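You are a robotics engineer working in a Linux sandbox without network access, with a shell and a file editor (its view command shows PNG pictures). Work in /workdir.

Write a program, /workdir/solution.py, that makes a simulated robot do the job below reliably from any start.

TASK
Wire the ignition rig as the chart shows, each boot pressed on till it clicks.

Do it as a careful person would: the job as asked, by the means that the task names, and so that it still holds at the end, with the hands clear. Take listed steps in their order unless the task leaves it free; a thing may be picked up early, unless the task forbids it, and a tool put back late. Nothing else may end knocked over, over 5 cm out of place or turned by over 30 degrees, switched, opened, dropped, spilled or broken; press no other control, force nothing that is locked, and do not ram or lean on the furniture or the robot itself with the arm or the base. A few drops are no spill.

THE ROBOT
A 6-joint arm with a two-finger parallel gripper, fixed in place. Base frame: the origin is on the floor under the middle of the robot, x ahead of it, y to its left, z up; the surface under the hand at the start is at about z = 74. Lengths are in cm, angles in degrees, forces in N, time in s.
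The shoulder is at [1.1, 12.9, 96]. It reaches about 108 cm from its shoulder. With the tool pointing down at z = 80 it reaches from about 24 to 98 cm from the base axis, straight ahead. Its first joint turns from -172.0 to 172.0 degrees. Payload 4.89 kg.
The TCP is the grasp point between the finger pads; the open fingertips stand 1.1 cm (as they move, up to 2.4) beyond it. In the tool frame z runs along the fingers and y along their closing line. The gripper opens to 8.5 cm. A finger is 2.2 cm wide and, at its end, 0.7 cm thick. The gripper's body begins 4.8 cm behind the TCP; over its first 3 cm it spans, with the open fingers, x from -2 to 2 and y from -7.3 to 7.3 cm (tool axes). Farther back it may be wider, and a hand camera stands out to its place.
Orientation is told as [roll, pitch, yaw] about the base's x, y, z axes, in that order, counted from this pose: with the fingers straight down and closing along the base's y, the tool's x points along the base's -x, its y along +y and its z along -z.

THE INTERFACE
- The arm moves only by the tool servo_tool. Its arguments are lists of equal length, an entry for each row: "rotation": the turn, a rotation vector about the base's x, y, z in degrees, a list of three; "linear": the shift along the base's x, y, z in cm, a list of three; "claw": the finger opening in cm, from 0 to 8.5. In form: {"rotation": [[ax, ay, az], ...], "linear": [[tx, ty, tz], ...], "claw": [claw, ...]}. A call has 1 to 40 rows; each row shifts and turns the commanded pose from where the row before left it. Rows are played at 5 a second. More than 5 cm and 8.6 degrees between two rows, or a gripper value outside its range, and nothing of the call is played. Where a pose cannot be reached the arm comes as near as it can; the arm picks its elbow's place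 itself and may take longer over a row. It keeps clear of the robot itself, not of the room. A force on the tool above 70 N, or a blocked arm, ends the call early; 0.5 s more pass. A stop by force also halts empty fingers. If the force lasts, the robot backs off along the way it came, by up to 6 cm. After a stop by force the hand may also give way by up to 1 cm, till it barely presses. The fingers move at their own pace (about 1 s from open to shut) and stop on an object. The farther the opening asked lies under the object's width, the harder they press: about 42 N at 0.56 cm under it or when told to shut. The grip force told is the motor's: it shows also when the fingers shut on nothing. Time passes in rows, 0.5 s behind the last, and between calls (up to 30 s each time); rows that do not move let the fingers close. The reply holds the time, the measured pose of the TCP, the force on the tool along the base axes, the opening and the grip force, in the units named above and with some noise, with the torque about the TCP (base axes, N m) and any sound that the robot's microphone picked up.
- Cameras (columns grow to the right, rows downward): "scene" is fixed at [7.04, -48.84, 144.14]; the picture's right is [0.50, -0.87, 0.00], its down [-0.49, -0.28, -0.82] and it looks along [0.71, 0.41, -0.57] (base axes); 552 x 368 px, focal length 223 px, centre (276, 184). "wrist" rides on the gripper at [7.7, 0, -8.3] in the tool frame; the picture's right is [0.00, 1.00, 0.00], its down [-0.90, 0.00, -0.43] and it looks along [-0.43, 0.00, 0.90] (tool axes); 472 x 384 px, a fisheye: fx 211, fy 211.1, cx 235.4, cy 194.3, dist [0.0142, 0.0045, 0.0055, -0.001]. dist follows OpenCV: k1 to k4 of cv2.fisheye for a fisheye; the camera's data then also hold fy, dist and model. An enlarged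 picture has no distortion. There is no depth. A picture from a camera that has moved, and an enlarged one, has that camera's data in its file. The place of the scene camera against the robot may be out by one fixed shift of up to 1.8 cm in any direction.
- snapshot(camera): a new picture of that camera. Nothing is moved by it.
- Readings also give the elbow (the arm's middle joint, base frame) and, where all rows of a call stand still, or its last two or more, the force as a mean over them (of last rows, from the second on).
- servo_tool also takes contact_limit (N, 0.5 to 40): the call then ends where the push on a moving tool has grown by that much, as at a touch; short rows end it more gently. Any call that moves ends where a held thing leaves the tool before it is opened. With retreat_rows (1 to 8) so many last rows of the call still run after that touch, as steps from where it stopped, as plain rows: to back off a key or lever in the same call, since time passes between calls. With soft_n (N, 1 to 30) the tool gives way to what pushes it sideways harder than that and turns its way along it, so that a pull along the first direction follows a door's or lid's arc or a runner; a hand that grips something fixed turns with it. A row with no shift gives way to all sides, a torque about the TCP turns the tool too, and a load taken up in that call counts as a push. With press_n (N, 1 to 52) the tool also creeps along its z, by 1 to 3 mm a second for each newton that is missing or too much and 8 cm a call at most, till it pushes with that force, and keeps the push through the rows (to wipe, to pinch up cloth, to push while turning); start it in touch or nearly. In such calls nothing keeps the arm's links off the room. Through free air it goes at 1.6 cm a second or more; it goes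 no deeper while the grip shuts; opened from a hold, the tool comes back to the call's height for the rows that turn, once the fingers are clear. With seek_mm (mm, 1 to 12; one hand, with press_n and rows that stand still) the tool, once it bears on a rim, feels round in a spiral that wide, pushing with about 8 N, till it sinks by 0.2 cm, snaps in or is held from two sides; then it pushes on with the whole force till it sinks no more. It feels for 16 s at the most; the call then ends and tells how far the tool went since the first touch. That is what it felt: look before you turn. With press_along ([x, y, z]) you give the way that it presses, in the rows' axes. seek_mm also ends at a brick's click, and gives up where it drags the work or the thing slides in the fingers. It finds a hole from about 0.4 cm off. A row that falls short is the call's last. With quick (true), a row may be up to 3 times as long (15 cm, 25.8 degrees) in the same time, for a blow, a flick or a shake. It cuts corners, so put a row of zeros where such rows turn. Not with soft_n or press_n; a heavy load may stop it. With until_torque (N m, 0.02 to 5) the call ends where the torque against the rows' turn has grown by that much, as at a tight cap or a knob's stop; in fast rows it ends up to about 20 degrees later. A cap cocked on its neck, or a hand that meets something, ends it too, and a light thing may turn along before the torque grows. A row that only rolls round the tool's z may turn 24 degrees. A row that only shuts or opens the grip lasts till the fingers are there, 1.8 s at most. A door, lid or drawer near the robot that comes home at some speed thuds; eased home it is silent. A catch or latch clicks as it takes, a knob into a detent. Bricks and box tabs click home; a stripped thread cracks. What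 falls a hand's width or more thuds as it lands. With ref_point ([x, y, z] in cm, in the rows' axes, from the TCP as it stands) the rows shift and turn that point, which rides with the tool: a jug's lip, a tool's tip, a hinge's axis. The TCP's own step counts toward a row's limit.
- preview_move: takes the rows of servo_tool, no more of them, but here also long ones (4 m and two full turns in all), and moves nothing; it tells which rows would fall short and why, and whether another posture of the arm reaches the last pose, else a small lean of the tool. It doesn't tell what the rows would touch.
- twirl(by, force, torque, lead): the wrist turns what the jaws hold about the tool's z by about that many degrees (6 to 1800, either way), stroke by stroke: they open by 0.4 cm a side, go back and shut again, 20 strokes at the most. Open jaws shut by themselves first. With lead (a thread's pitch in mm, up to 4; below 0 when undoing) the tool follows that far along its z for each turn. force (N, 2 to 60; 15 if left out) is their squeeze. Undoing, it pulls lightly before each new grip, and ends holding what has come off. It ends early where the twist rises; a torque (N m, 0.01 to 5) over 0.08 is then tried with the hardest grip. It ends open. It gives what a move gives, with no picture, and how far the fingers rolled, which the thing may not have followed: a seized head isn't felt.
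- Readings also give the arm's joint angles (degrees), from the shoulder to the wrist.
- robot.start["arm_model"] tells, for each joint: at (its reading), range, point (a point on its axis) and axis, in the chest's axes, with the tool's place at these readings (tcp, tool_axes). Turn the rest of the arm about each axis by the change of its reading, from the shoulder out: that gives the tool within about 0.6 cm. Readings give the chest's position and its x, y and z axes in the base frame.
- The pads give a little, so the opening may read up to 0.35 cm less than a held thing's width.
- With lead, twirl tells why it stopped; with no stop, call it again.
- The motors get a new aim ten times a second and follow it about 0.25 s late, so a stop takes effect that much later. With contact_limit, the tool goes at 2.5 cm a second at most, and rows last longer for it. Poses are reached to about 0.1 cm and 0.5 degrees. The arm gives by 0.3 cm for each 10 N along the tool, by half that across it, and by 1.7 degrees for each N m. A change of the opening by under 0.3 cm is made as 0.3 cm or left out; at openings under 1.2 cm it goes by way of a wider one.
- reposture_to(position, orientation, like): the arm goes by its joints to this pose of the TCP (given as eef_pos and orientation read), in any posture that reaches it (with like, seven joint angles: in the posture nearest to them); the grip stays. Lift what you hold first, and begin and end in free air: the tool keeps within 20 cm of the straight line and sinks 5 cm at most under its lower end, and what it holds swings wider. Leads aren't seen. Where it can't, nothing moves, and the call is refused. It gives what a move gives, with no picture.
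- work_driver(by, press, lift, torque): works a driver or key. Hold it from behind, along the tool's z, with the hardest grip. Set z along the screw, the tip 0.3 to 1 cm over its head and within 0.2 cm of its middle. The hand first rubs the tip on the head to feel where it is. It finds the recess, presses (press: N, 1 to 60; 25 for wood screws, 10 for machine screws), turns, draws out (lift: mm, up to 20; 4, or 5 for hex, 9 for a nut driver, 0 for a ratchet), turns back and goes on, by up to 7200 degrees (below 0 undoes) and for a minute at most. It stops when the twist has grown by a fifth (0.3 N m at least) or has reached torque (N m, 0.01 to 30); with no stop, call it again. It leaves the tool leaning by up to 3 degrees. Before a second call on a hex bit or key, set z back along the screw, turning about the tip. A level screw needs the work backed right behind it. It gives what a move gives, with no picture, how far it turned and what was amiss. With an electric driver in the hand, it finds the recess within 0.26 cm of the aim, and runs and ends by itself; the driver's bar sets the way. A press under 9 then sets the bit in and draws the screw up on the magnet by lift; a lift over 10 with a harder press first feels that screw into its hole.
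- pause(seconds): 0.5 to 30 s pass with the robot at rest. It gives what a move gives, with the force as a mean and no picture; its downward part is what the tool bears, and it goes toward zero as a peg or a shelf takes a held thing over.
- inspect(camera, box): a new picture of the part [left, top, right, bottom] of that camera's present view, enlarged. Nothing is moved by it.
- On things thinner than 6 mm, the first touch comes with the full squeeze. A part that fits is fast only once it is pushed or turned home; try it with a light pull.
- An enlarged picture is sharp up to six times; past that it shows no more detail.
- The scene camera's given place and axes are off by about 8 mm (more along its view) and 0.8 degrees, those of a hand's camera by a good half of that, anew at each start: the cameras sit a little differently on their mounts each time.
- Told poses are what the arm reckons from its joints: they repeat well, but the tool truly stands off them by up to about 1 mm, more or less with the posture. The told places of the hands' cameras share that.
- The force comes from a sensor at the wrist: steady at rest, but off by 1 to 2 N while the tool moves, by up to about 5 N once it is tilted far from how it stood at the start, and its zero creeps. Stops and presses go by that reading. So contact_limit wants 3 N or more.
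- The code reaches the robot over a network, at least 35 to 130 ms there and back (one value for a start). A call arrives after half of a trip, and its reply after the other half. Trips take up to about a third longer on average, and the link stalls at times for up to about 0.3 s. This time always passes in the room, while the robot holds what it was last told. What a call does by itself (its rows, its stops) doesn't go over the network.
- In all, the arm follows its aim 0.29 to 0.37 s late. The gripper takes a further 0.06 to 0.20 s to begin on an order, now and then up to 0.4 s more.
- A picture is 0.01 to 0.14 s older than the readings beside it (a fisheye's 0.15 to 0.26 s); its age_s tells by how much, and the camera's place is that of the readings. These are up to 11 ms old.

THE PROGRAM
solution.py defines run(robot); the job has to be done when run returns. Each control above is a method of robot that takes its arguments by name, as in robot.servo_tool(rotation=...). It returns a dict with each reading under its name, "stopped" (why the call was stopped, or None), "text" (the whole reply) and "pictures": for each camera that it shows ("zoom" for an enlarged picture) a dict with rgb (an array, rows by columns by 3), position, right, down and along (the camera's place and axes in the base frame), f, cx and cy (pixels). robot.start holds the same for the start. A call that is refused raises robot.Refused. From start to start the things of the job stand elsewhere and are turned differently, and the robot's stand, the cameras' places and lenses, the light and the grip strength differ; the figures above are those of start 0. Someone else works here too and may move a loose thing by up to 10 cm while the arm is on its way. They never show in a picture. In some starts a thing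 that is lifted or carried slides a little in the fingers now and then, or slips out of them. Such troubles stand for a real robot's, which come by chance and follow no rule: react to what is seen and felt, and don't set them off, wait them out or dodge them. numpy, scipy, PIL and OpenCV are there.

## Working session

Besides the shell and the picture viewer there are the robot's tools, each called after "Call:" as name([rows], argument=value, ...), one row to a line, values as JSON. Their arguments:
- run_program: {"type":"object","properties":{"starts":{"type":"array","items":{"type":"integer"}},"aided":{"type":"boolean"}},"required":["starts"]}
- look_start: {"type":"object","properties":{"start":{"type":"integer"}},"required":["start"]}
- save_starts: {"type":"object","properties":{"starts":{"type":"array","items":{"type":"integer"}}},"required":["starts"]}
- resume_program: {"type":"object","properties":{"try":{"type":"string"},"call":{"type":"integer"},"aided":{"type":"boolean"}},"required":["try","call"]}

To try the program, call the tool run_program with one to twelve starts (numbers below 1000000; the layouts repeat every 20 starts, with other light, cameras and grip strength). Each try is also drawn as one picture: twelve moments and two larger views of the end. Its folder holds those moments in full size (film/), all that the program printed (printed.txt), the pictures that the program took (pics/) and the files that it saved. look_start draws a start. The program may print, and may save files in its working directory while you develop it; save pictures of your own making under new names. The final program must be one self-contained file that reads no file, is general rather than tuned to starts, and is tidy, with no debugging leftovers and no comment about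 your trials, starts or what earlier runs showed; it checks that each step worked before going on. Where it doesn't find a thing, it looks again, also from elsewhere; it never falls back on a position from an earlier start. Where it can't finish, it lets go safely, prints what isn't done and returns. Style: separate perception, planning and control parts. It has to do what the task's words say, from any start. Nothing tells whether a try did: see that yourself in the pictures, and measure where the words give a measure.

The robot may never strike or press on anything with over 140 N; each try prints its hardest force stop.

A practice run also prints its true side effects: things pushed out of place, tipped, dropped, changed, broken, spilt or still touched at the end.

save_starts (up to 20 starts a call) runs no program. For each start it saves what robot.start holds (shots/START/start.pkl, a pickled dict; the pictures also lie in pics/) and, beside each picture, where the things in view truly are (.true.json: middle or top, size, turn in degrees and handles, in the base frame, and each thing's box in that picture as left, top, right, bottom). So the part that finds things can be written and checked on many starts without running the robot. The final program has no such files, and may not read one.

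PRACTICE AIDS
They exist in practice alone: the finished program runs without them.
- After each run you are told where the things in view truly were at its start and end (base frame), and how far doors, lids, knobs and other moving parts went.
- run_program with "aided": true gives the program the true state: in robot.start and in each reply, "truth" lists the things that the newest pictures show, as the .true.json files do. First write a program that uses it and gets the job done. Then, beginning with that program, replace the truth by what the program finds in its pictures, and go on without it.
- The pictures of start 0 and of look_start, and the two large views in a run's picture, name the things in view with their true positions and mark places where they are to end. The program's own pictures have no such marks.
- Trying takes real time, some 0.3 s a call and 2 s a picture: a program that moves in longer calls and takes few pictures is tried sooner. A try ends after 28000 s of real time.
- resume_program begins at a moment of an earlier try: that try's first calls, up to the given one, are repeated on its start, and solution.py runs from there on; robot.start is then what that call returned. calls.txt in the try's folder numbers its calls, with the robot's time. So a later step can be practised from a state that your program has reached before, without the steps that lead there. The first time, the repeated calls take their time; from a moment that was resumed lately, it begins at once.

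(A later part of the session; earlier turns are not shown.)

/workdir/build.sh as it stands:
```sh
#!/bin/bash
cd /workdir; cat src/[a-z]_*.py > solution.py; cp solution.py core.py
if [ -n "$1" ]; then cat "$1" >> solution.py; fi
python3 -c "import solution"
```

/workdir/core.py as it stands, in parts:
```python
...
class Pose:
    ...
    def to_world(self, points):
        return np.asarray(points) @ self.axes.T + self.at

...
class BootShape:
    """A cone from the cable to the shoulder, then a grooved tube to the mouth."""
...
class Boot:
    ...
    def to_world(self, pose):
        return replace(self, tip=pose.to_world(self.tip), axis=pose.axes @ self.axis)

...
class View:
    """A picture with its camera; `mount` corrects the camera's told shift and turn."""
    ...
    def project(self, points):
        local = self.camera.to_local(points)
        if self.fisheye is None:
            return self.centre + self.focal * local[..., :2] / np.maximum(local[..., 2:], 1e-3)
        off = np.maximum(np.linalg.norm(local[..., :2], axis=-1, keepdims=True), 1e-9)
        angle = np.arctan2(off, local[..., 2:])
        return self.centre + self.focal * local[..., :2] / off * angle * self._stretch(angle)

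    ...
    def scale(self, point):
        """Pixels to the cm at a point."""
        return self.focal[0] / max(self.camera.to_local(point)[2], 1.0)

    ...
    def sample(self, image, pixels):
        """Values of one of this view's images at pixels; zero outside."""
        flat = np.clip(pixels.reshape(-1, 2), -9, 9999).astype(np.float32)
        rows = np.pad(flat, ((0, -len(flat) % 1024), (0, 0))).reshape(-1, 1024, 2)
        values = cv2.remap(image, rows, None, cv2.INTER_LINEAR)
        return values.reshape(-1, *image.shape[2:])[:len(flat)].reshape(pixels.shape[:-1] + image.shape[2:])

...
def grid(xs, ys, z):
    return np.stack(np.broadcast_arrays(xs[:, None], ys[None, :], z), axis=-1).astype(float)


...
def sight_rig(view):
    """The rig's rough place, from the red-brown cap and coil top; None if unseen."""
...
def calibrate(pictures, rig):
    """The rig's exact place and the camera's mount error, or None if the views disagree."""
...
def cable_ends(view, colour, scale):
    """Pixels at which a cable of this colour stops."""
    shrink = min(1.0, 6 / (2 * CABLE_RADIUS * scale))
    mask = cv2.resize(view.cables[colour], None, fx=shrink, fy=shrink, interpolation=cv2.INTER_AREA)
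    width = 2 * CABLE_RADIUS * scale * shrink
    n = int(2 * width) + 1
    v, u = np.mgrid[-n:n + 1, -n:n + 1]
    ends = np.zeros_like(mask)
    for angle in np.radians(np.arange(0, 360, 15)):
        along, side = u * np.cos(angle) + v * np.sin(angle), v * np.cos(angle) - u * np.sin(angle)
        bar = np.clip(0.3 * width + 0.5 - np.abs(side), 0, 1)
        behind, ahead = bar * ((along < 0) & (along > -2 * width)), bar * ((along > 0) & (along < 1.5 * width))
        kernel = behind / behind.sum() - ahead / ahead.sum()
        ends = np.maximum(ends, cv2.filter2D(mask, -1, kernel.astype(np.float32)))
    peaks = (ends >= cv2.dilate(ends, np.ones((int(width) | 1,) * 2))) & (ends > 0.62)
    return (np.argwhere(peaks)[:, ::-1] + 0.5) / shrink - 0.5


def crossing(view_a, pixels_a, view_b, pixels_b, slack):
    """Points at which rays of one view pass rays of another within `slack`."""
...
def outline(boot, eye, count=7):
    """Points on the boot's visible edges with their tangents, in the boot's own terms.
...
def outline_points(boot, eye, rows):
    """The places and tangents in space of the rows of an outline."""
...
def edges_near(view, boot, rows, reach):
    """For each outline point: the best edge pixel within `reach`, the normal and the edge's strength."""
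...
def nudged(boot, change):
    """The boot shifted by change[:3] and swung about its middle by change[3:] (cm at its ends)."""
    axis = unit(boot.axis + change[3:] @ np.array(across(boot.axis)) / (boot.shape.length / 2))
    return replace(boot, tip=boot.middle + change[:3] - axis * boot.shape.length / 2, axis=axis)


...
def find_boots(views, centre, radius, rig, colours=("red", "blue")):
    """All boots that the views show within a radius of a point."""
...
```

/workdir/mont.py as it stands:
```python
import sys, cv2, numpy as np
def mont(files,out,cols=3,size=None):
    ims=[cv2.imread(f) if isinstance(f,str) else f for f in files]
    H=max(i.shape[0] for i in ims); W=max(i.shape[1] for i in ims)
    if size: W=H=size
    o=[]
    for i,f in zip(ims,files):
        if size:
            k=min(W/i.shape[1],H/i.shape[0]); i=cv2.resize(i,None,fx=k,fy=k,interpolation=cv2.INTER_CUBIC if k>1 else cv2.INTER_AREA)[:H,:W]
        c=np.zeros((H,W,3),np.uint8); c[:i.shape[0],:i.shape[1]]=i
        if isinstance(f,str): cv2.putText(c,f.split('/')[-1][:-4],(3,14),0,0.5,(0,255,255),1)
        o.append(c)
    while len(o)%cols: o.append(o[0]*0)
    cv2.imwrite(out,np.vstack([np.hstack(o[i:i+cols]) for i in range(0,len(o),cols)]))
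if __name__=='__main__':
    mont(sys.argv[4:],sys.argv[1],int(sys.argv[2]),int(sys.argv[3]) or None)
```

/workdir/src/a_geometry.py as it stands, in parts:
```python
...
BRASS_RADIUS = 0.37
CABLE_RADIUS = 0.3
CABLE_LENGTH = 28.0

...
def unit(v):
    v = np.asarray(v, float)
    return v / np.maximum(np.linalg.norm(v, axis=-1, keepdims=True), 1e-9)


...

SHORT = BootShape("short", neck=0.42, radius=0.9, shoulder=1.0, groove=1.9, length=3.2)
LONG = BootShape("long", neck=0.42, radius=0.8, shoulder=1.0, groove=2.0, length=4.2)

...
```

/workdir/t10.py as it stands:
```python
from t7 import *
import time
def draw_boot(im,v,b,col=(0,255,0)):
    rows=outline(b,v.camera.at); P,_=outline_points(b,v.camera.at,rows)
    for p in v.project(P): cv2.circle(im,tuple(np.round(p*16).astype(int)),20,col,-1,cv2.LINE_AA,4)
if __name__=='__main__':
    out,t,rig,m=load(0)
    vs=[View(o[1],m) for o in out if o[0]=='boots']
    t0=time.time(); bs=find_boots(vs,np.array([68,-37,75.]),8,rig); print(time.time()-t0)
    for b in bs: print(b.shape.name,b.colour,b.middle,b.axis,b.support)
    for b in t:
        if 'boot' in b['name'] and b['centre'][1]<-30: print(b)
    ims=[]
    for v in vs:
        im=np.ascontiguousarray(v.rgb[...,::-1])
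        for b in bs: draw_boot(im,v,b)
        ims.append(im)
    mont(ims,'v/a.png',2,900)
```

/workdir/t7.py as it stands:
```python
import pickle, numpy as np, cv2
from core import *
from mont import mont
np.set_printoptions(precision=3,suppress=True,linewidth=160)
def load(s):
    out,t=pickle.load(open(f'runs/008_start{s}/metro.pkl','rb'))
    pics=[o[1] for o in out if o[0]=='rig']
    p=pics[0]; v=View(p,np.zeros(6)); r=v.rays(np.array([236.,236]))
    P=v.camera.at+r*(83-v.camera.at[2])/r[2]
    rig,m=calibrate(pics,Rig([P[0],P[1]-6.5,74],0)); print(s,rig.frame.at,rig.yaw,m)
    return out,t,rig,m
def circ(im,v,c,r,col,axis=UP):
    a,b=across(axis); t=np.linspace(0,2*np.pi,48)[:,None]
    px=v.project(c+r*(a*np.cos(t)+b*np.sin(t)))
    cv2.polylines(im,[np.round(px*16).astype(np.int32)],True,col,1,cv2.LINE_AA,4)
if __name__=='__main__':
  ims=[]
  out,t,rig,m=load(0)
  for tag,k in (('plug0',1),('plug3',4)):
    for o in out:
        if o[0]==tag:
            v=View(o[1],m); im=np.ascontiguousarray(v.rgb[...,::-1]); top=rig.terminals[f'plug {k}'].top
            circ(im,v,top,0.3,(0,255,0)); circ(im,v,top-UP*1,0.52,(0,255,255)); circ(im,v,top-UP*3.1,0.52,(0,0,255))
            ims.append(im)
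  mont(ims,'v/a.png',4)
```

View /workdir/v/a.png

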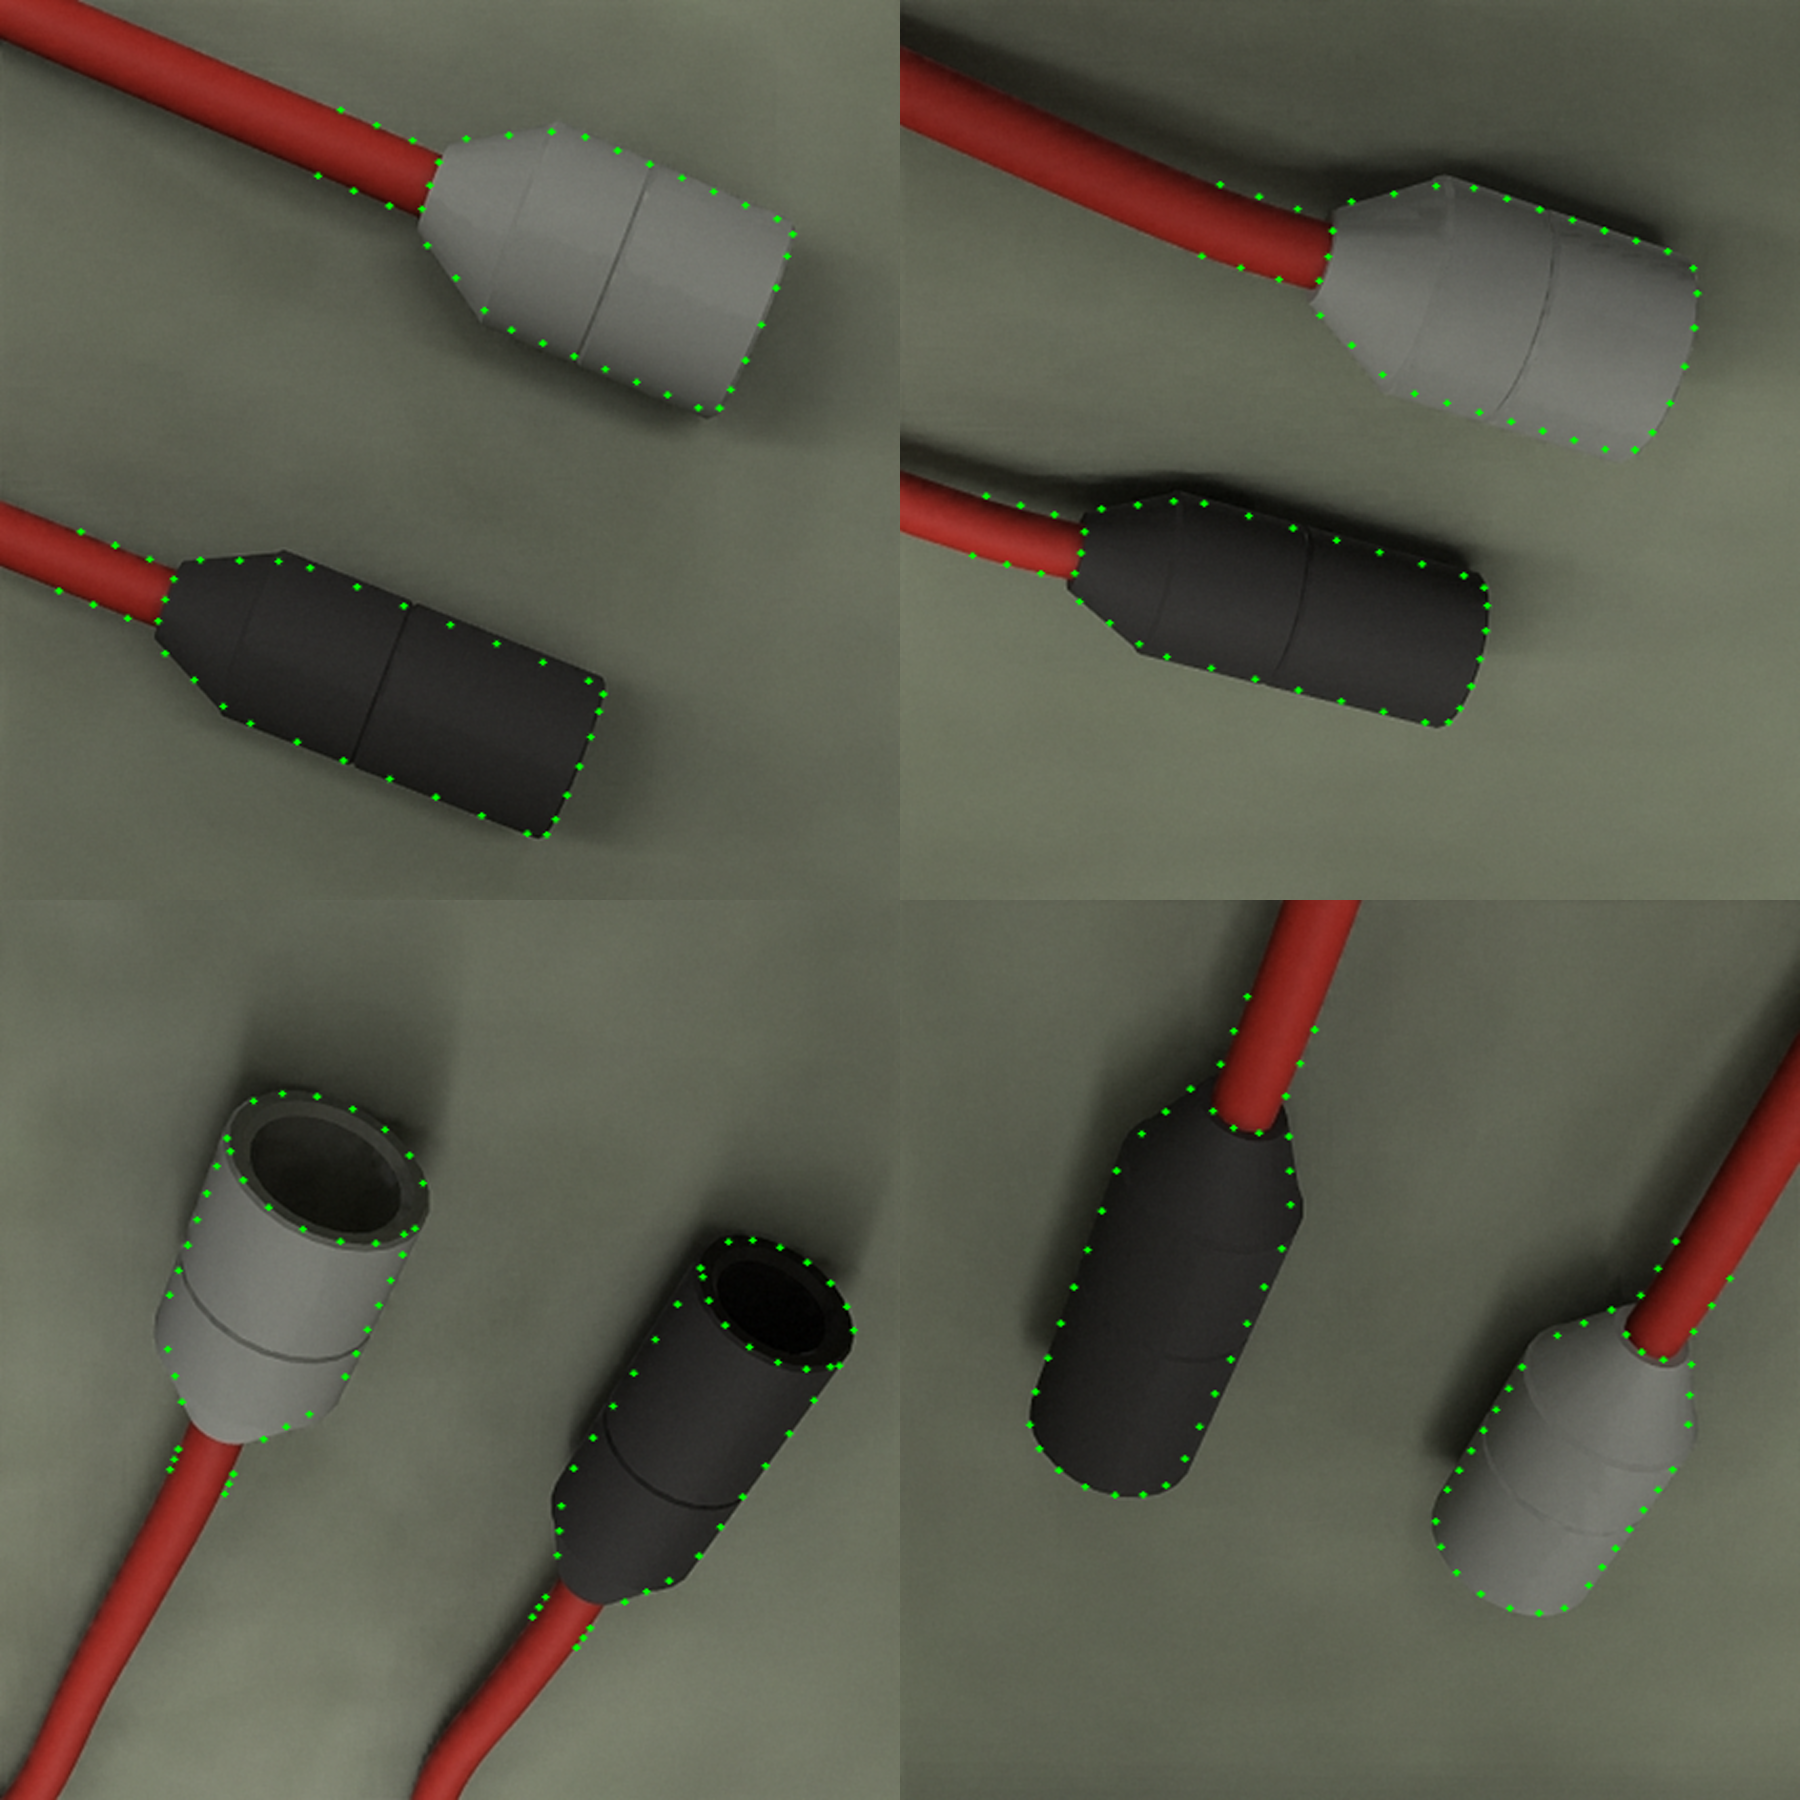

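```bash
cd /workdir && cat > t11.py <<'E'
from t10 import *
import core
out,t,rig,m=load(0)
vs=[View(o[1],m) for o in out if o[0]=='boots']
core.CABLE_RADIUS=0.25
bs=find_boots(vs,np.array([68,-37,75.]),8,rig)
for b in bs:
    x=np.array([b.shape.neck,b.shape.radius,b.shape.shoulder,b.shape.length,0.25])
    for it in range(8):
        mk=lambda y,b=b: replace(nudged(b,y[5:]),shape=BootShape('x',y[0],y[1],y[2],2.0,y[3]))
        cur=mk(np.r_[x,np.zeros(5)])
        found=[]
        for v in vs:
            rows=outline(cur,v.camera.at,15); found.append((v,rows,*edges_near(v,cur,rows,0.08)))
        def err(y):
            core.CABLE_RADIUS=y[4]; tr=mk(y); e=[]
            for v,rows,edges,n,s in found:
                r=outline(tr,v.camera.at,15)
                if len(r)!=len(rows): r=rows
                e.append(np.sum((v.project(outline_points(tr,v.camera.at,r)[0])-edges)*n,1)/v.scale(b.middle)*np.nan_to_num(s))
            return np.concatenate(e)
        f=least_squares(err,np.r_[x,np.zeros(5)],loss='cauchy',f_scale=0.02,diff_step=None); x=f.x[:5]; b=mk(f.x)
    print(x,b.middle,b.axis,np.median(np.abs(f.fun)))
E
python3 t11.py
```

```text
0 [ 66.804 -13.47   73.995] 0.027913620387991108 [-0.185  0.29  -0.245  0.134  0.136  0.001]
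[0.388 0.942 0.902 3.18  0.285] [ 66.268 -36.098  74.865] [ 0.369  0.929 -0.016] 0.007055518733676007
```

```bash
cd /workdir && cat > t12.py <<'E'
from t10 import *
import core
out,t,rig,m=load(0)
vs=[View(o[1],m) for o in out if o[0]=='boots']
for cr in (0.25,0.275,0.3):
    core.CABLE_RADIUS=cr
    c=np.array([68,-37,75.])
    ends=[(v,cable_ends(v,'red',v.scale(c))) for v in vs]
    print(cr,[e.round().tolist() for v,e in ends])
    tips=np.concatenate([crossing(*a,*b,0.3) for a,b in combinations(ends,2)]); print(tips)
    for b in find_boots(vs,c,8,rig): print(b.shape.name,b.support)
E
python3 t12.py; sed -i 's/core.CABLE_RADIUS=0.25/core.CABLE_RADIUS=0.3/' t11.py; python3 t11.py
```

```text
0 [ 66.804 -13.47   73.995] 0.027913620387991108 [-0.185  0.29  -0.245  0.134  0.136  0.001]
0.25 [[[53.0, 2.0], [104.0, 25.0], [25.0, 30.0], [137.0, 39.0], [160.0, 48.0], [184.0, 58.0], [104.0, 67.0], [128.0, 76.0], [160.0, 90.0], [226.0, 95.0], [193.0, 104.0], [6.0, 263.0], [86.0, 314.0], [48.0, 319.0]], [[11.0, 29.0], [66.0, 52.0], [98.0, 66.0], [29.0, 80.0], [148.0, 89.0], [171.0, 98.0], [80.0, 103.0], [112.0, 116.0], [135.0, 126.0], [226.0, 126.0], [181.0, 144.0], [6.0, 249.0], [29.0, 291.0], [93.0, 291.0], [66.0, 300.0]], [[115.0, 283.0], [74.0, 324.0], [97.0, 347.0], [301.0, 365.0], [74.0, 387.0], [38.0, 392.0], [256.0, 406.0], [269.0, 433.0], [220.0, 456.0], [11.0, 460.0], [34.0, 469.0]], [[237.0, 11.0], [187.0, 33.0], [214.0, 74.0], [445.0, 115.0], [178.0, 119.0], [468.0, 151.0], [404.0, 183.0], [391.0, 237.0]]]
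[[ 64.046 -40.707  74.444]
 [ 64.255 -40.46   75.39 ]
 [ 65.055 -39.778  79.167]
 [ 64.428 -39.856  74.483]
 [ 64.496 -39.581  74.749]
 [ 64.621 -39.666  75.453]
 [ 65.26  -39.288  78.784]
 [ 64.427 -41.068  73.928]
 [ 65.175 -40.574  78.031]
 [ 65.321 -40.317  78.731]
 [ 64.844 -39.153  75.498]
 [ 64.885 -38.963  75.674]
 [ 64.874 -38.712  74.804]
 [ 64.994 -38.784  75.531]
 [ 65.028 -38.33   74.83 ]
 [ 65.181 -38.224  75.742]
 [ 65.057 -39.689  73.992]
 [ 65.169 -39.774  74.756]
 [ 65.735 -39.363  78.334]
 [ 65.176 -39.5    73.818]
 [ 65.342 -39.311  74.88 ]
 [ 65.454 -38.78   74.048]
 [ 65.558 -38.852  74.838]
 [ 65.627 -37.527  74.76 ]
 [ 65.681 -38.3    73.992]
 [ 65.812 -38.191  74.986]
 [ 68.514 -41.607  74.664]
 [ 68.514 -41.229  75.728]
 [ 69.819 -41.26   67.068]
 [ 69.725 -40.894  68.964]
 [ 69.425 -40.115  74.85 ]
 [ 69.991 -42.536  65.966]
 [ 69.89  -42.043  67.952]
 [ 69.503 -40.705  75.023]
 [ 64.409 -40.449  75.412]
 [ 64.482 -39.738  74.299]
 [ 64.737 -39.521  76.128]
 [ 64.221 -41.43   72.77 ]
 [ 64.522 -41.033  74.9  ]
 [ 64.702 -39.115  74.84 ]
 [ 64.93  -38.956  76.571]
 [ 64.848 -38.685  75.216]
 [ 65.149 -38.641  75.858]
 [ 65.278 -38.242  76.192]
 [ 65.137 -39.681  74.937]
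 [ 65.258 -39.426  73.462]
 [ 65.275 -39.242  75.309]
 [ 65.466 -38.781  74.063]
 [ 65.669 -37.577  75.214]
 [ 65.666 -38.163  74.643]
 [ 68.419 -41.519  75.02 ]
 [ 68.556 -41.331  75.894]
 [ 69.329 -40.122  75.053]
 [ 69.417 -40.917  74.388]
 [ 64.649 -39.616  75.262]
 [ 64.961 -40.715  76.564]
 [ 64.637 -39.131  74.671]
 [ 64.71  -38.811  73.356]
 [ 64.623 -38.764  74.229]
 [ 64.695 -38.409  72.84 ]
 [ 65.079 -39.733  74.495]
 [ 65.076 -39.375  74.04 ]
 [ 65.586 -39.21   75.559]
 [ 65.607 -38.71   74.978]
 [ 65.845 -38.621  76.196]
 [ 65.451 -37.597  73.717]
 [ 65.716 -37.574  75.106]
 [ 65.63  -38.177  74.367]
 [ 65.874 -38.117  75.662]
 [ 68.494 -41.632  74.452]
 [ 68.66  -41.387  75.636]
 [ 69.417 -40.375  73.214]
 [ 69.426 -40.115  75.061]
 [ 69.415 -40.966  74.06 ]
 [ 69.424 -40.669  75.754]
 [ 64.764 -41.084  73.605]
 [ 63.664 -40.735  75.16 ]
 [ 64.576 -39.993  74.159]
 [ 65.42  -39.616  73.366]
 [ 64.621 -39.495  74.534]
 [ 65.001 -40.63   74.251]
 [ 64.474 -40.563  75.211]
 [ 63.91  -40.33   75.707]
 [ 65.467 -38.791  74.044]
 [ 64.696 -38.726  75.124]
 [ 65.481 -38.429  74.332]
 [ 64.723 -38.387  75.376]
 [ 65.068 -39.819  74.855]
 [ 64.011 -39.599  76.207]
 [ 65.105 -39.318  75.223]
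 [ 64.07  -39.144  76.513]
 [ 65.128 -38.967  75.477]
 [ 64.108 -38.825  76.725]
 [ 64.943 -38.105  75.877]
 [ 69.396 -41.846  73.688]
 [ 68.303 -41.584  74.929]
 [ 68.522 -41.156  75.872]
 [ 67.524 -40.885  76.728]
 [ 69.224 -40.064  75.07 ]
 [ 68.228 -39.934  76.128]
 [ 68.339 -40.35   76.013]
 [ 64.939 -39.532  74.198]
 [ 64.539 -39.392  74.843]
 [ 68.554 -38.715  70.236]
 [ 65.469 -38.315  74.405]
 [ 65.111 -39.884  74.763]
 [ 64.717 -39.734  75.367]
 [ 68.517 -39.399  71.185]
 [ 65.555 -38.884  75.014]
 [ 69.005 -37.563  70.564]
 [ 65.663 -37.415  74.832]
 [ 69.484 -38.525  70.589]
 [ 68.875 -38.394  71.472]
 [ 68.508 -41.674  74.605]
 [ 65.978 -40.86   77.316]
 [ 69.307 -41.388  74.826]
 [ 68.828 -41.189  75.391]
 [ 66.181 -40.465  78.005]
 [ 69.415 -40.046  74.912]
 [ 69.325 -40.473  75.331]
 [ 66.278 -40.072  77.861]
 [ 65.547 -38.306  74.519]
 [ 65.703 -37.626  75.163]
 [ 64.625 -39.212  74.767]
 [ 65.054 -39.92   74.738]
 [ 69.287 -41.095  74.237]
 [ 69.34  -40.122  75.061]
 [ 64.721 -40.     75.728]
 [ 68.399 -41.848  74.768]
 [ 68.546 -42.18   75.263]
 [ 68.706 -41.498  75.775]]
short 0.6578208304740287
0.275 [[[59.0, 2.0], [17.0, 28.0], [115.0, 28.0], [151.0, 43.0], [177.0, 53.0], [105.0, 69.0], [141.0, 84.0], [166.0, 94.0], [223.0, 100.0], [17.0, 269.0], [23.0, 310.0], [89.0, 310.0], [48.0, 320.0]], [[7.0, 27.0], [103.0, 68.0], [32.0, 83.0], [138.0, 83.0], [57.0, 93.0], [173.0, 98.0], [113.0, 118.0], [138.0, 128.0], [224.0, 128.0], [17.0, 249.0], [93.0, 289.0], [37.0, 294.0], [63.0, 299.0]], [[112.0, 282.0], [77.0, 316.0], [102.0, 341.0], [306.0, 366.0], [42.0, 386.0], [272.0, 431.0], [47.0, 441.0], [7.0, 456.0], [222.0, 461.0], [32.0, 471.0]], [[236.0, 12.0], [186.0, 32.0], [216.0, 72.0], [455.0, 96.0], [171.0, 116.0], [470.0, 146.0], [440.0, 191.0], [425.0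, 216.0], [390.0, 236.0]]]
[[ 64.267 -40.386  75.442]
 [ 64.319 -40.174  75.632]
 [ 65.051 -39.768  79.159]
 [ 65.166 -40.545  78.052]
 [ 65.321 -40.298  78.824]
 [ 64.531 -39.456  74.735]
 [ 64.718 -39.304  75.706]
 [ 64.782 -38.875  74.771]
 [ 64.939 -38.826  75.66 ]
 [ 64.97  -38.371  74.902]
 [ 65.086 -39.649  73.998]
 [ 65.75  -39.371  78.295]
 [ 65.349 -39.042  74.033]
 [ 65.447 -39.203  74.786]
 [ 65.488 -38.983  74.994]
 [ 65.487 -38.827  73.843]
 [ 65.698 -37.576  74.736]
 [ 68.618 -41.434  74.552]
 [ 68.611 -41.071  75.728]
 [ 69.394 -41.586  73.76 ]
 [ 69.341 -41.198  75.034]
 [ 69.342 -40.079  74.895]
 [ 69.915 -42.004  68.027]
 [ 69.525 -40.746  74.992]
 [ 64.164 -41.654  72.352]
 [ 64.535 -39.557  74.261]
 [ 64.775 -38.877  74.859]
 [ 64.934 -38.409  75.274]
 [ 65.258 -38.371  75.966]
 [ 65.183 -39.695  74.791]
 [ 65.319 -39.175  73.643]
 [ 65.4   -39.02   75.366]
 [ 65.476 -38.672  74.117]
 [ 65.661 -37.63   75.116]
 [ 68.622 -41.126  76.005]
 [ 69.42  -41.476  73.961]
 [ 69.337 -40.039  75.163]
 [ 69.482 -40.914  74.433]
 [ 64.944 -40.829  76.595]
 [ 64.599 -39.473  74.972]
 [ 64.557 -39.007  73.108]
 [ 64.584 -38.925  74.301]
 [ 64.974 -38.831  75.334]
 [ 64.536 -38.566  72.525]
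 [ 64.968 -38.43   74.875]
 [ 65.17  -38.393  75.462]
 [ 64.964 -39.784  74.088]
 [ 65.32  -39.541  76.102]
 [ 65.496 -39.474  76.606]
 [ 65.516 -38.966  76.049]
 [ 65.848 -38.916  76.484]
 [ 65.864 -38.535  76.078]
 [ 65.763 -37.627  75.129]
 [ 68.557 -41.476  74.251]
 [ 68.702 -41.249  75.389]
 [ 69.312 -41.351  74.563]
 [ 69.373 -41.041  76.148]
 [ 69.389 -40.321  73.092]
 [ 69.449 -40.071  74.933]
 [ 69.436 -40.976  74.034]
 [ 69.49  -40.684  75.703]
 [ 64.857 -41.178  73.392]
 [ 63.734 -40.811  74.973]
 [ 65.376 -39.513  73.443]
 [ 64.694 -39.415  74.436]
 [ 65.111 -40.596  74.156]
 [ 64.003 -40.293  75.617]
 [ 65.405 -38.94   73.906]
 [ 64.74  -38.875  74.848]
 [ 65.137 -40.19   74.45 ]
 [ 64.046 -39.927  75.86 ]
 [ 65.434 -38.379  74.36 ]
 [ 64.785 -38.346  75.253]
 [ 65.206 -39.306  75.115]
 [ 64.153 -39.127  76.413]
 [ 65.229 -38.918  75.398]
 [ 64.194 -38.774  76.649]
 [ 65.515 -37.569  75.081]
 [ 64.89  -37.578  75.9  ]
 [ 69.449 -41.687  73.753]
 [ 69.31  -40.114  75.017]
 [ 68.559 -41.011  75.936]
 [ 67.534 -40.766  76.886]
 [ 64.904 -39.596  74.045]
 [ 64.546 -39.37   74.782]
 [ 64.892 -40.467  74.806]
 [ 64.981 -40.217  74.71 ]
 [ 68.575 -38.673  70.205]
 [ 64.983 -38.343  74.829]
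 [ 68.554 -39.35   71.183]
 [ 65.101 -38.886  75.423]
 [ 68.989 -37.635  70.624]
 [ 65.685 -37.461  74.858]
 [ 68.559 -41.529  74.491]
 [ 65.574 -40.721  77.537]
 [ 65.653 -40.582  77.674]
 [ 69.515 -40.059  74.819]
 [ 68.863 -41.112  75.356]
 [ 66.223 -40.392  77.978]
 [ 66.284 -40.117  77.866]
 [ 65.675 -37.614  75.128]
 [ 64.707 -39.737  74.061]
 [ 64.619 -39.183  74.605]
 [ 64.907 -38.605  75.09 ]
 [ 65.007 -40.088  74.474]
 [ 65.183 -38.964  75.453]
 [ 65.323 -38.643  75.714]
 [ 69.353 -41.129  74.251]
 [ 69.45  -40.177  75.058]
 [ 68.577 -42.148  75.243]
 [ 68.717 -41.504  75.727]]
long 0.7432947932062922
short 0.7212490391086888
0.3 [[[58.0, 2.0], [13.0, 25.0], [114.0, 30.0], [142.0, 41.0], [114.0, 69.0], [153.0, 86.0], [226.0, 92.0], [13.0, 271.0], [19.0, 310.0], [86.0, 310.0]], [[13.0, 30.0], [96.0, 63.0], [35.0, 85.0], [85.0, 107.0], [123.0, 123.0], [151.0, 134.0], [222.0, 134.0], [13.0, 250.0], [96.0, 288.0], [30.0, 294.0], [57.0, 299.0]], [[117.0, 285.0], [100.0, 345.0], [302.0, 362.0], [40.0, 383.0], [269.0, 438.0], [8.0, 454.0], [220.0, 460.0], [35.0, 470.0]], [[236.0, 13.0], [181.0, 40.0], [453.0, 100.0], [170.0, 116.0], [469.0, 149.0], [447.0, 181.0], [393.0, 236.0]]]
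[[ 64.051 -40.644  74.448]
 [ 64.28  -40.362  75.476]
 [ 65.05  -39.808  79.151]
 [ 65.134 -40.592  78.098]
 [ 65.283 -40.374  78.841]
 [ 64.544 -39.532  74.595]
 [ 64.697 -39.551  75.453]
 [ 65.305 -39.214  78.694]
 [ 64.9   -39.017  75.593]
 [ 65.073 -39.631  73.878]
 [ 65.21  -39.646  74.804]
 [ 65.752 -39.282  78.269]
 [ 65.534 -38.765  75.088]
 [ 65.606 -37.554  74.999]
 [ 68.656 -41.515  74.531]
 [ 68.646 -41.187  75.672]
 [ 69.398 -41.656  73.774]
 [ 69.345 -41.307  75.006]
 [ 69.615 -40.794  69.247]
 [ 69.349 -40.081  74.864]
 [ 65.211 -39.498  75.061]
 [ 65.433 -38.91   74.007]
 [ 65.662 -37.568  75.284]
 [ 68.612 -41.168  76.144]
 [ 69.381 -41.592  73.728]
 [ 69.3   -40.123  74.966]
 [ 64.945 -40.867  76.7  ]
 [ 64.635 -39.48   75.039]
 [ 64.909 -39.396  75.746]
 [ 64.608 -39.144  73.38 ]
 [ 64.618 -39.057  74.524]
 [ 64.899 -38.984  75.264]
 [ 64.96  -39.624  73.971]
 [ 65.808 -38.727  76.277]
 [ 65.665 -37.566  75.065]
 [ 68.577 -41.529  74.358]
 [ 69.342 -41.37   74.795]
 [ 69.377 -41.089  76.204]
 [ 69.421 -40.345  73.35 ]
 [ 69.453 -40.119  74.987]
 [ 64.821 -41.07   73.561]
 [ 63.733 -40.703  75.004]
 [ 65.419 -39.678  73.331]
 [ 65.077 -40.543  74.284]
 [ 65.138 -39.748  74.875]
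 [ 64.096 -39.509  76.12 ]
 [ 65.181 -39.146  75.318]
 [ 64.165 -38.962  76.493]
 [ 65.207 -38.727  75.622]
 [ 64.209 -38.579  76.749]
 [ 65.599 -37.601  75.14 ]
 [ 69.397 -41.711  73.704]
 [ 69.231 -40.028  75.011]
 [ 67.526 -40.876  76.819]
 [ 64.881 -39.64   74.071]
 [ 64.512 -39.421  74.812]
 [ 64.918 -40.42   74.826]
 [ 64.737 -39.706  75.357]
 [ 68.468 -39.545  71.312]
 [ 65.004 -39.111  75.434]
 [ 69.732 -37.727  69.838]
 [ 65.675 -37.516  74.964]
 [ 68.546 -41.575  74.551]
 [ 69.535 -40.011  74.763]
 [ 69.373 -41.356  74.889]
 [ 66.176 -40.48   78.035]
 [ 66.242 -40.181  77.914]
 [ 65.697 -37.676  75.177]
 [ 65.014 -40.091  74.569]
 [ 65.105 -39.137  75.408]
 [ 69.339 -40.983  74.246]
 [ 68.55  -42.218  75.371]]
long 0.7039252100764094
short 0.684277714909734
0 [ 66.804 -13.47   73.995] 0.027913620387991108 [-0.185  0.29  -0.245  0.134  0.136  0.001]
[0.394 0.844 0.901 4.193 0.283] [ 70.185 -38.165  74.779] [ 0.364  0.931 -0.012] 0.004822125582658157
[0.388 0.942 0.902 3.179 0.285] [ 66.268 -36.098  74.865] [ 0.369  0.929 -0.016] 0.007044382066037665
```

```bash
cd /workdir && python3 - <<'E'
p='src/a_geometry.py'
s=open(p).read()
s=s.replace('CABLE_RADIUS = 0.3\n','CABLE_RADIUS = 0.28\n')
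s=s.replace('neck=0.42, radius=0.9, shoulder=1.0, groove=1.9, length=3.2','neck=0.39, radius=0.94, shoulder=0.9, groove=1.8, length=3.18')
s=s.replace('neck=0.42, radius=0.8, shoulder=1.0, groove=2.0, length=4.2','neck=0.39, radius=0.84, shoulder=0.9, groove=2.25, length=4.19')
open(p,'w').write(s)
p='src/b_perception.py'
s=open(p).read()
a=s.index("    ends = np.zeros_like(mask)"); b=s.index("    peaks = (ends >=")
s=s[:a]+'''    spokes = []
    for angle in np.radians(np.arange(0, 360, 15)):
        along, side = u * np.cos(angle) + v * np.sin(angle), v * np.cos(angle) - u * np.sin(angle)
        bar = np.clip(0.4 * width + 0.5 - np.abs(side), 0, 1) * np.clip(along + 0.5, 0, 1) * (along < 1.8 * width)
        spokes.append(cv2.filter2D(mask, -1, (bar / bar.sum()).astype(np.float32)))
    ahead = np.max([np.roll(spokes, shift, axis=0) for shift in range(9, 16)], axis=0)
    ends = np.max(spokes - ahead, axis=0)
'''+s[b:]
s=s.replace("& (ends > 0.62)","& (ends > 0.5)")
open(p,'w').write(s)
E
./build.sh; cat > t12.py <<'E'
from t10 import *
import core
out,t,rig,m=load(0)
vs=[View(o[1],m) for o in out if o[0]=='boots']
c=np.array([68,-37,75.])
print([cable_ends(v,'red',v.scale(c)).round().tolist() for v in vs])
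bs=find_boots(vs,c,8,rig)
for b in bs:
    print(b.shape.name,b.support,b.middle)
    # groove position
    v=vs[0]; a=np.arange(1.2,b.shape.length-0.3,0.01); f=unit(np.cross(unit(np.cross(b.axis,v.camera.at-b.middle)),b.axis))
    print(a[v.sample(v.tones,v.project(b.tip+a[:,None]*b.axis+f*b.shape.radius)).sum(1).argmin()])
E
python3 t12.py; ls runs/007_start8/ runs/006_start0; python3 mont.py v/a.png 5 400 $(for s in 1 2 3 8 10 14 18 19 5 6; do python3 - <<E
import pickle,cv2
p=pickle.load(open('runs/007_start$s/chart.pkl','rb'))[0]; cv2.imwrite('v/c$s.png',p['rgb'][...,::-1]); print('v/c$s.png')
E
done)
```

```text
0 [ 66.804 -13.47   73.995] 0.027913620387991108 [-0.185  0.29  -0.245  0.134  0.136  0.001]
[[[18.0, 28.0], [133.0, 28.0], [159.0, 39.0], [101.0, 75.0], [128.0, 86.0], [227.0, 91.0], [164.0, 101.0], [13.0, 263.0], [86.0, 310.0], [44.0, 326.0]], [[17.0, 28.0], [2.0, 79.0], [146.0, 79.0], [171.0, 89.0], [43.0, 94.0], [89.0, 115.0], [125.0, 130.0], [223.0, 136.0], [166.0, 146.0], [12.0, 243.0], [94.0, 290.0]], [[114.0, 282.0], [68.0, 312.0], [302.0, 363.0], [256.0, 388.0], [215.0, 464.0], [38.0, 470.0]], [[240.0, 17.0], [184.0, 22.0], [443.0, 113.0], [179.0, 119.0], [392.0, 235.0]]]
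long 0.9624870918892525 [ 70.185 -38.166  74.785]
2.190000000000001
short 0.9089902929357581 [ 66.268 -36.099  74.869]
1.7900000000000005
runs/006_start0:
calls.txt
film
film.png
g0.pkl
g0.png
g1.pkl
g1.png
g2.pkl
g2.png
g3.pkl
g3.png
g4.pkl
g4.png
pics
printed.txt
s1.pkl
s1.png
s2.pkl
s2.png
s3.pkl
s3.png
s4.pkl
s4.png
s5.pkl
s5.png
s6.pkl
s6.png
solution.py
w5.pkl
w5.png

runs/007_start8/:
calls.txt
chart.pkl
chart.png
f0.pkl
f0.png
f1.pkl
f1.png
f2.pkl
f2.png
f3.pkl
f3.png
fL.pkl
fL.png
fR.pkl
fR.png
fc.pkl
fc.png
film
film.png
ov.pkl
ov.png
ovz.pkl
ovz.png
pics
plugs.pkl
plugs.png
printed.txt
solution.py
z0.pkl
z0.png
z1.pkl
z1.png
z2.pkl
z2.png
z3.pkl
z3.png
zL.pkl
zL.png
zL2.pkl
zL2.png
zR.pkl
zR.png
zR2.pkl
zR2.png
```

View /workdir/v/a.png

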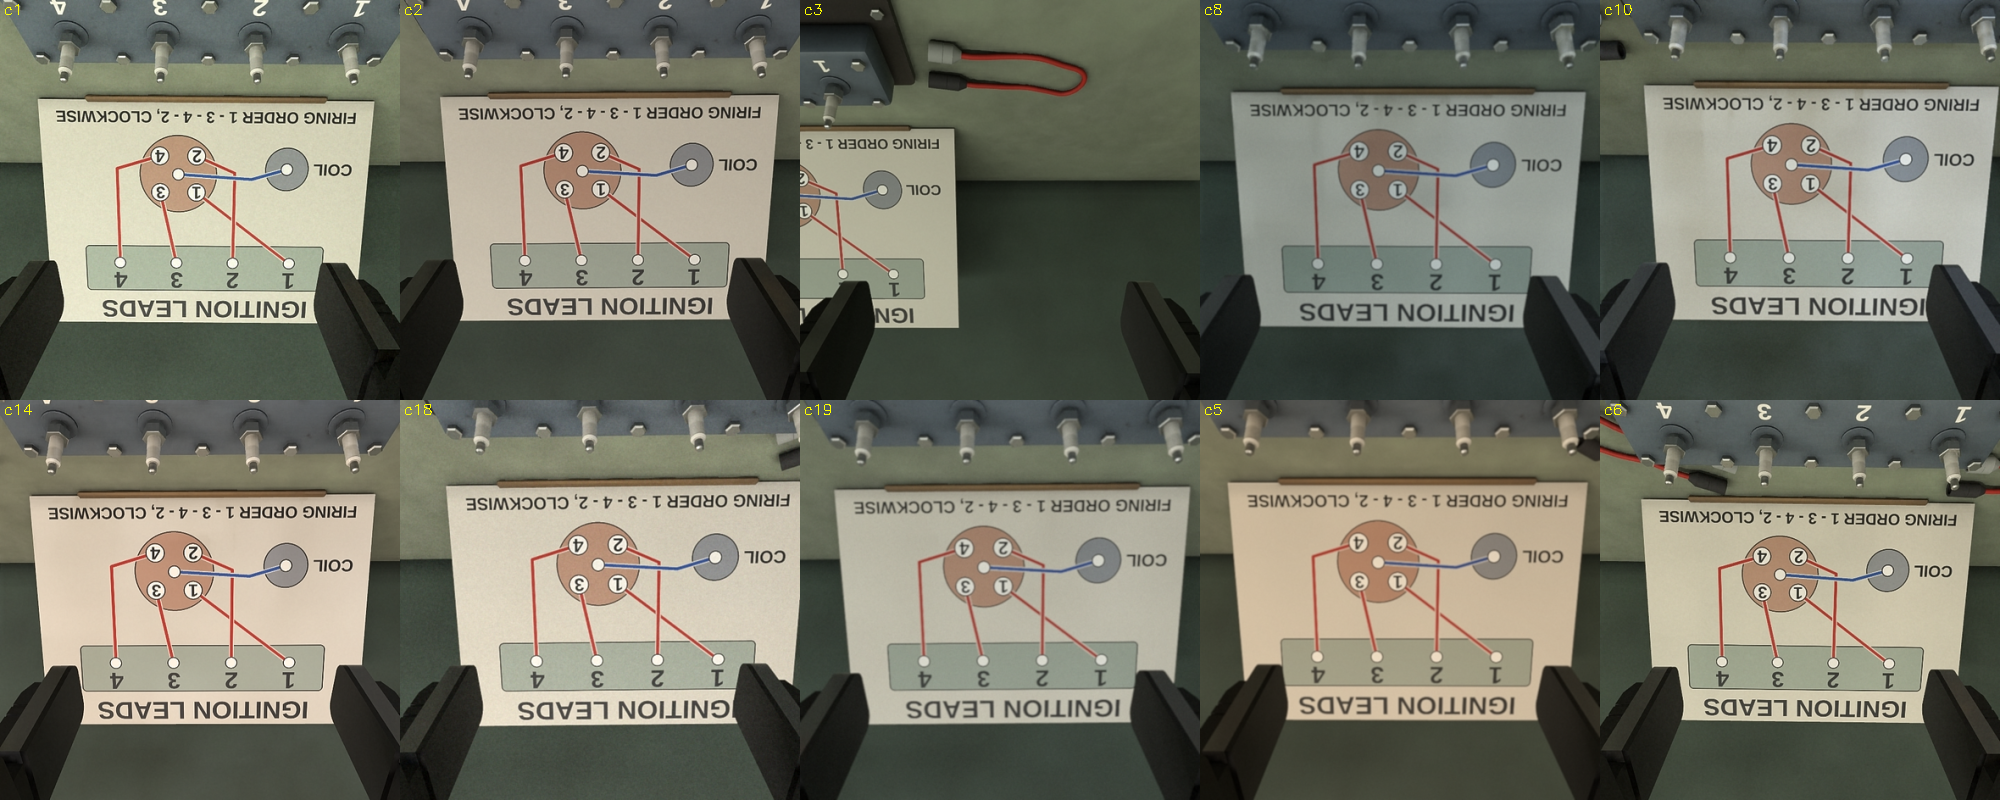

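```bash
cd /workdir && sed -i 's/    ends = np.max(spokes - ahead, axis=0)/    ends = np.max(1.5 * np.array(spokes) - ahead, axis=0) - 0.5/' src/b_perception.py && ./build.sh && python3 t12.py | sed -n 2p; cat > t13.py <<'E'
from core import *
from mont import mont
import pickle
def get(s):
    L=lambda n: pickle.load(open(f'runs/007_start{s}/{n}.pkl','rb'))[0]
    rig,m=calibrate([L(f'z{i}') for i in range(4)],sight_rig(View(L('ov'),np.zeros(6))))
    return L,rig,m
if __name__=='__main__':
  ims=[]
  for s in [1,8,19,6]:
    L,rig,m=get(s)
    v=View(L('chart'),m)
    P=grid(np.arange(-22,22,0.05),np.arange(32,-2,-0.05),0.).transpose(1,0,2)
    ims.append(v.sample(v.rgb,v.project(rig.chart.to_world(P)))[...,::-1].copy())
  mont(ims,'v/a.png',2)
E
python3 t13.py
```

```text
[[[23.0, 28.0], [143.0, 33.0], [169.0, 44.0], [91.0, 70.0], [117.0, 80.0], [154.0, 96.0], [222.0, 101.0], [13.0, 263.0], [86.0, 310.0]], [[12.0, 28.0], [64.0, 43.0], [120.0, 69.0], [2.0, 79.0], [146.0, 79.0], [23.0, 84.0], [79.0, 110.0], [115.0, 125.0], [141.0, 136.0], [223.0, 136.0], [12.0, 243.0], [94.0, 290.0]], [[114.0, 287.0], [302.0, 363.0], [215.0, 464.0], [33.0, 470.0]], [[240.0, 12.0], [184.0, 22.0], [448.0, 113.0], [179.0, 119.0], [392.0, 235.0]]]
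```

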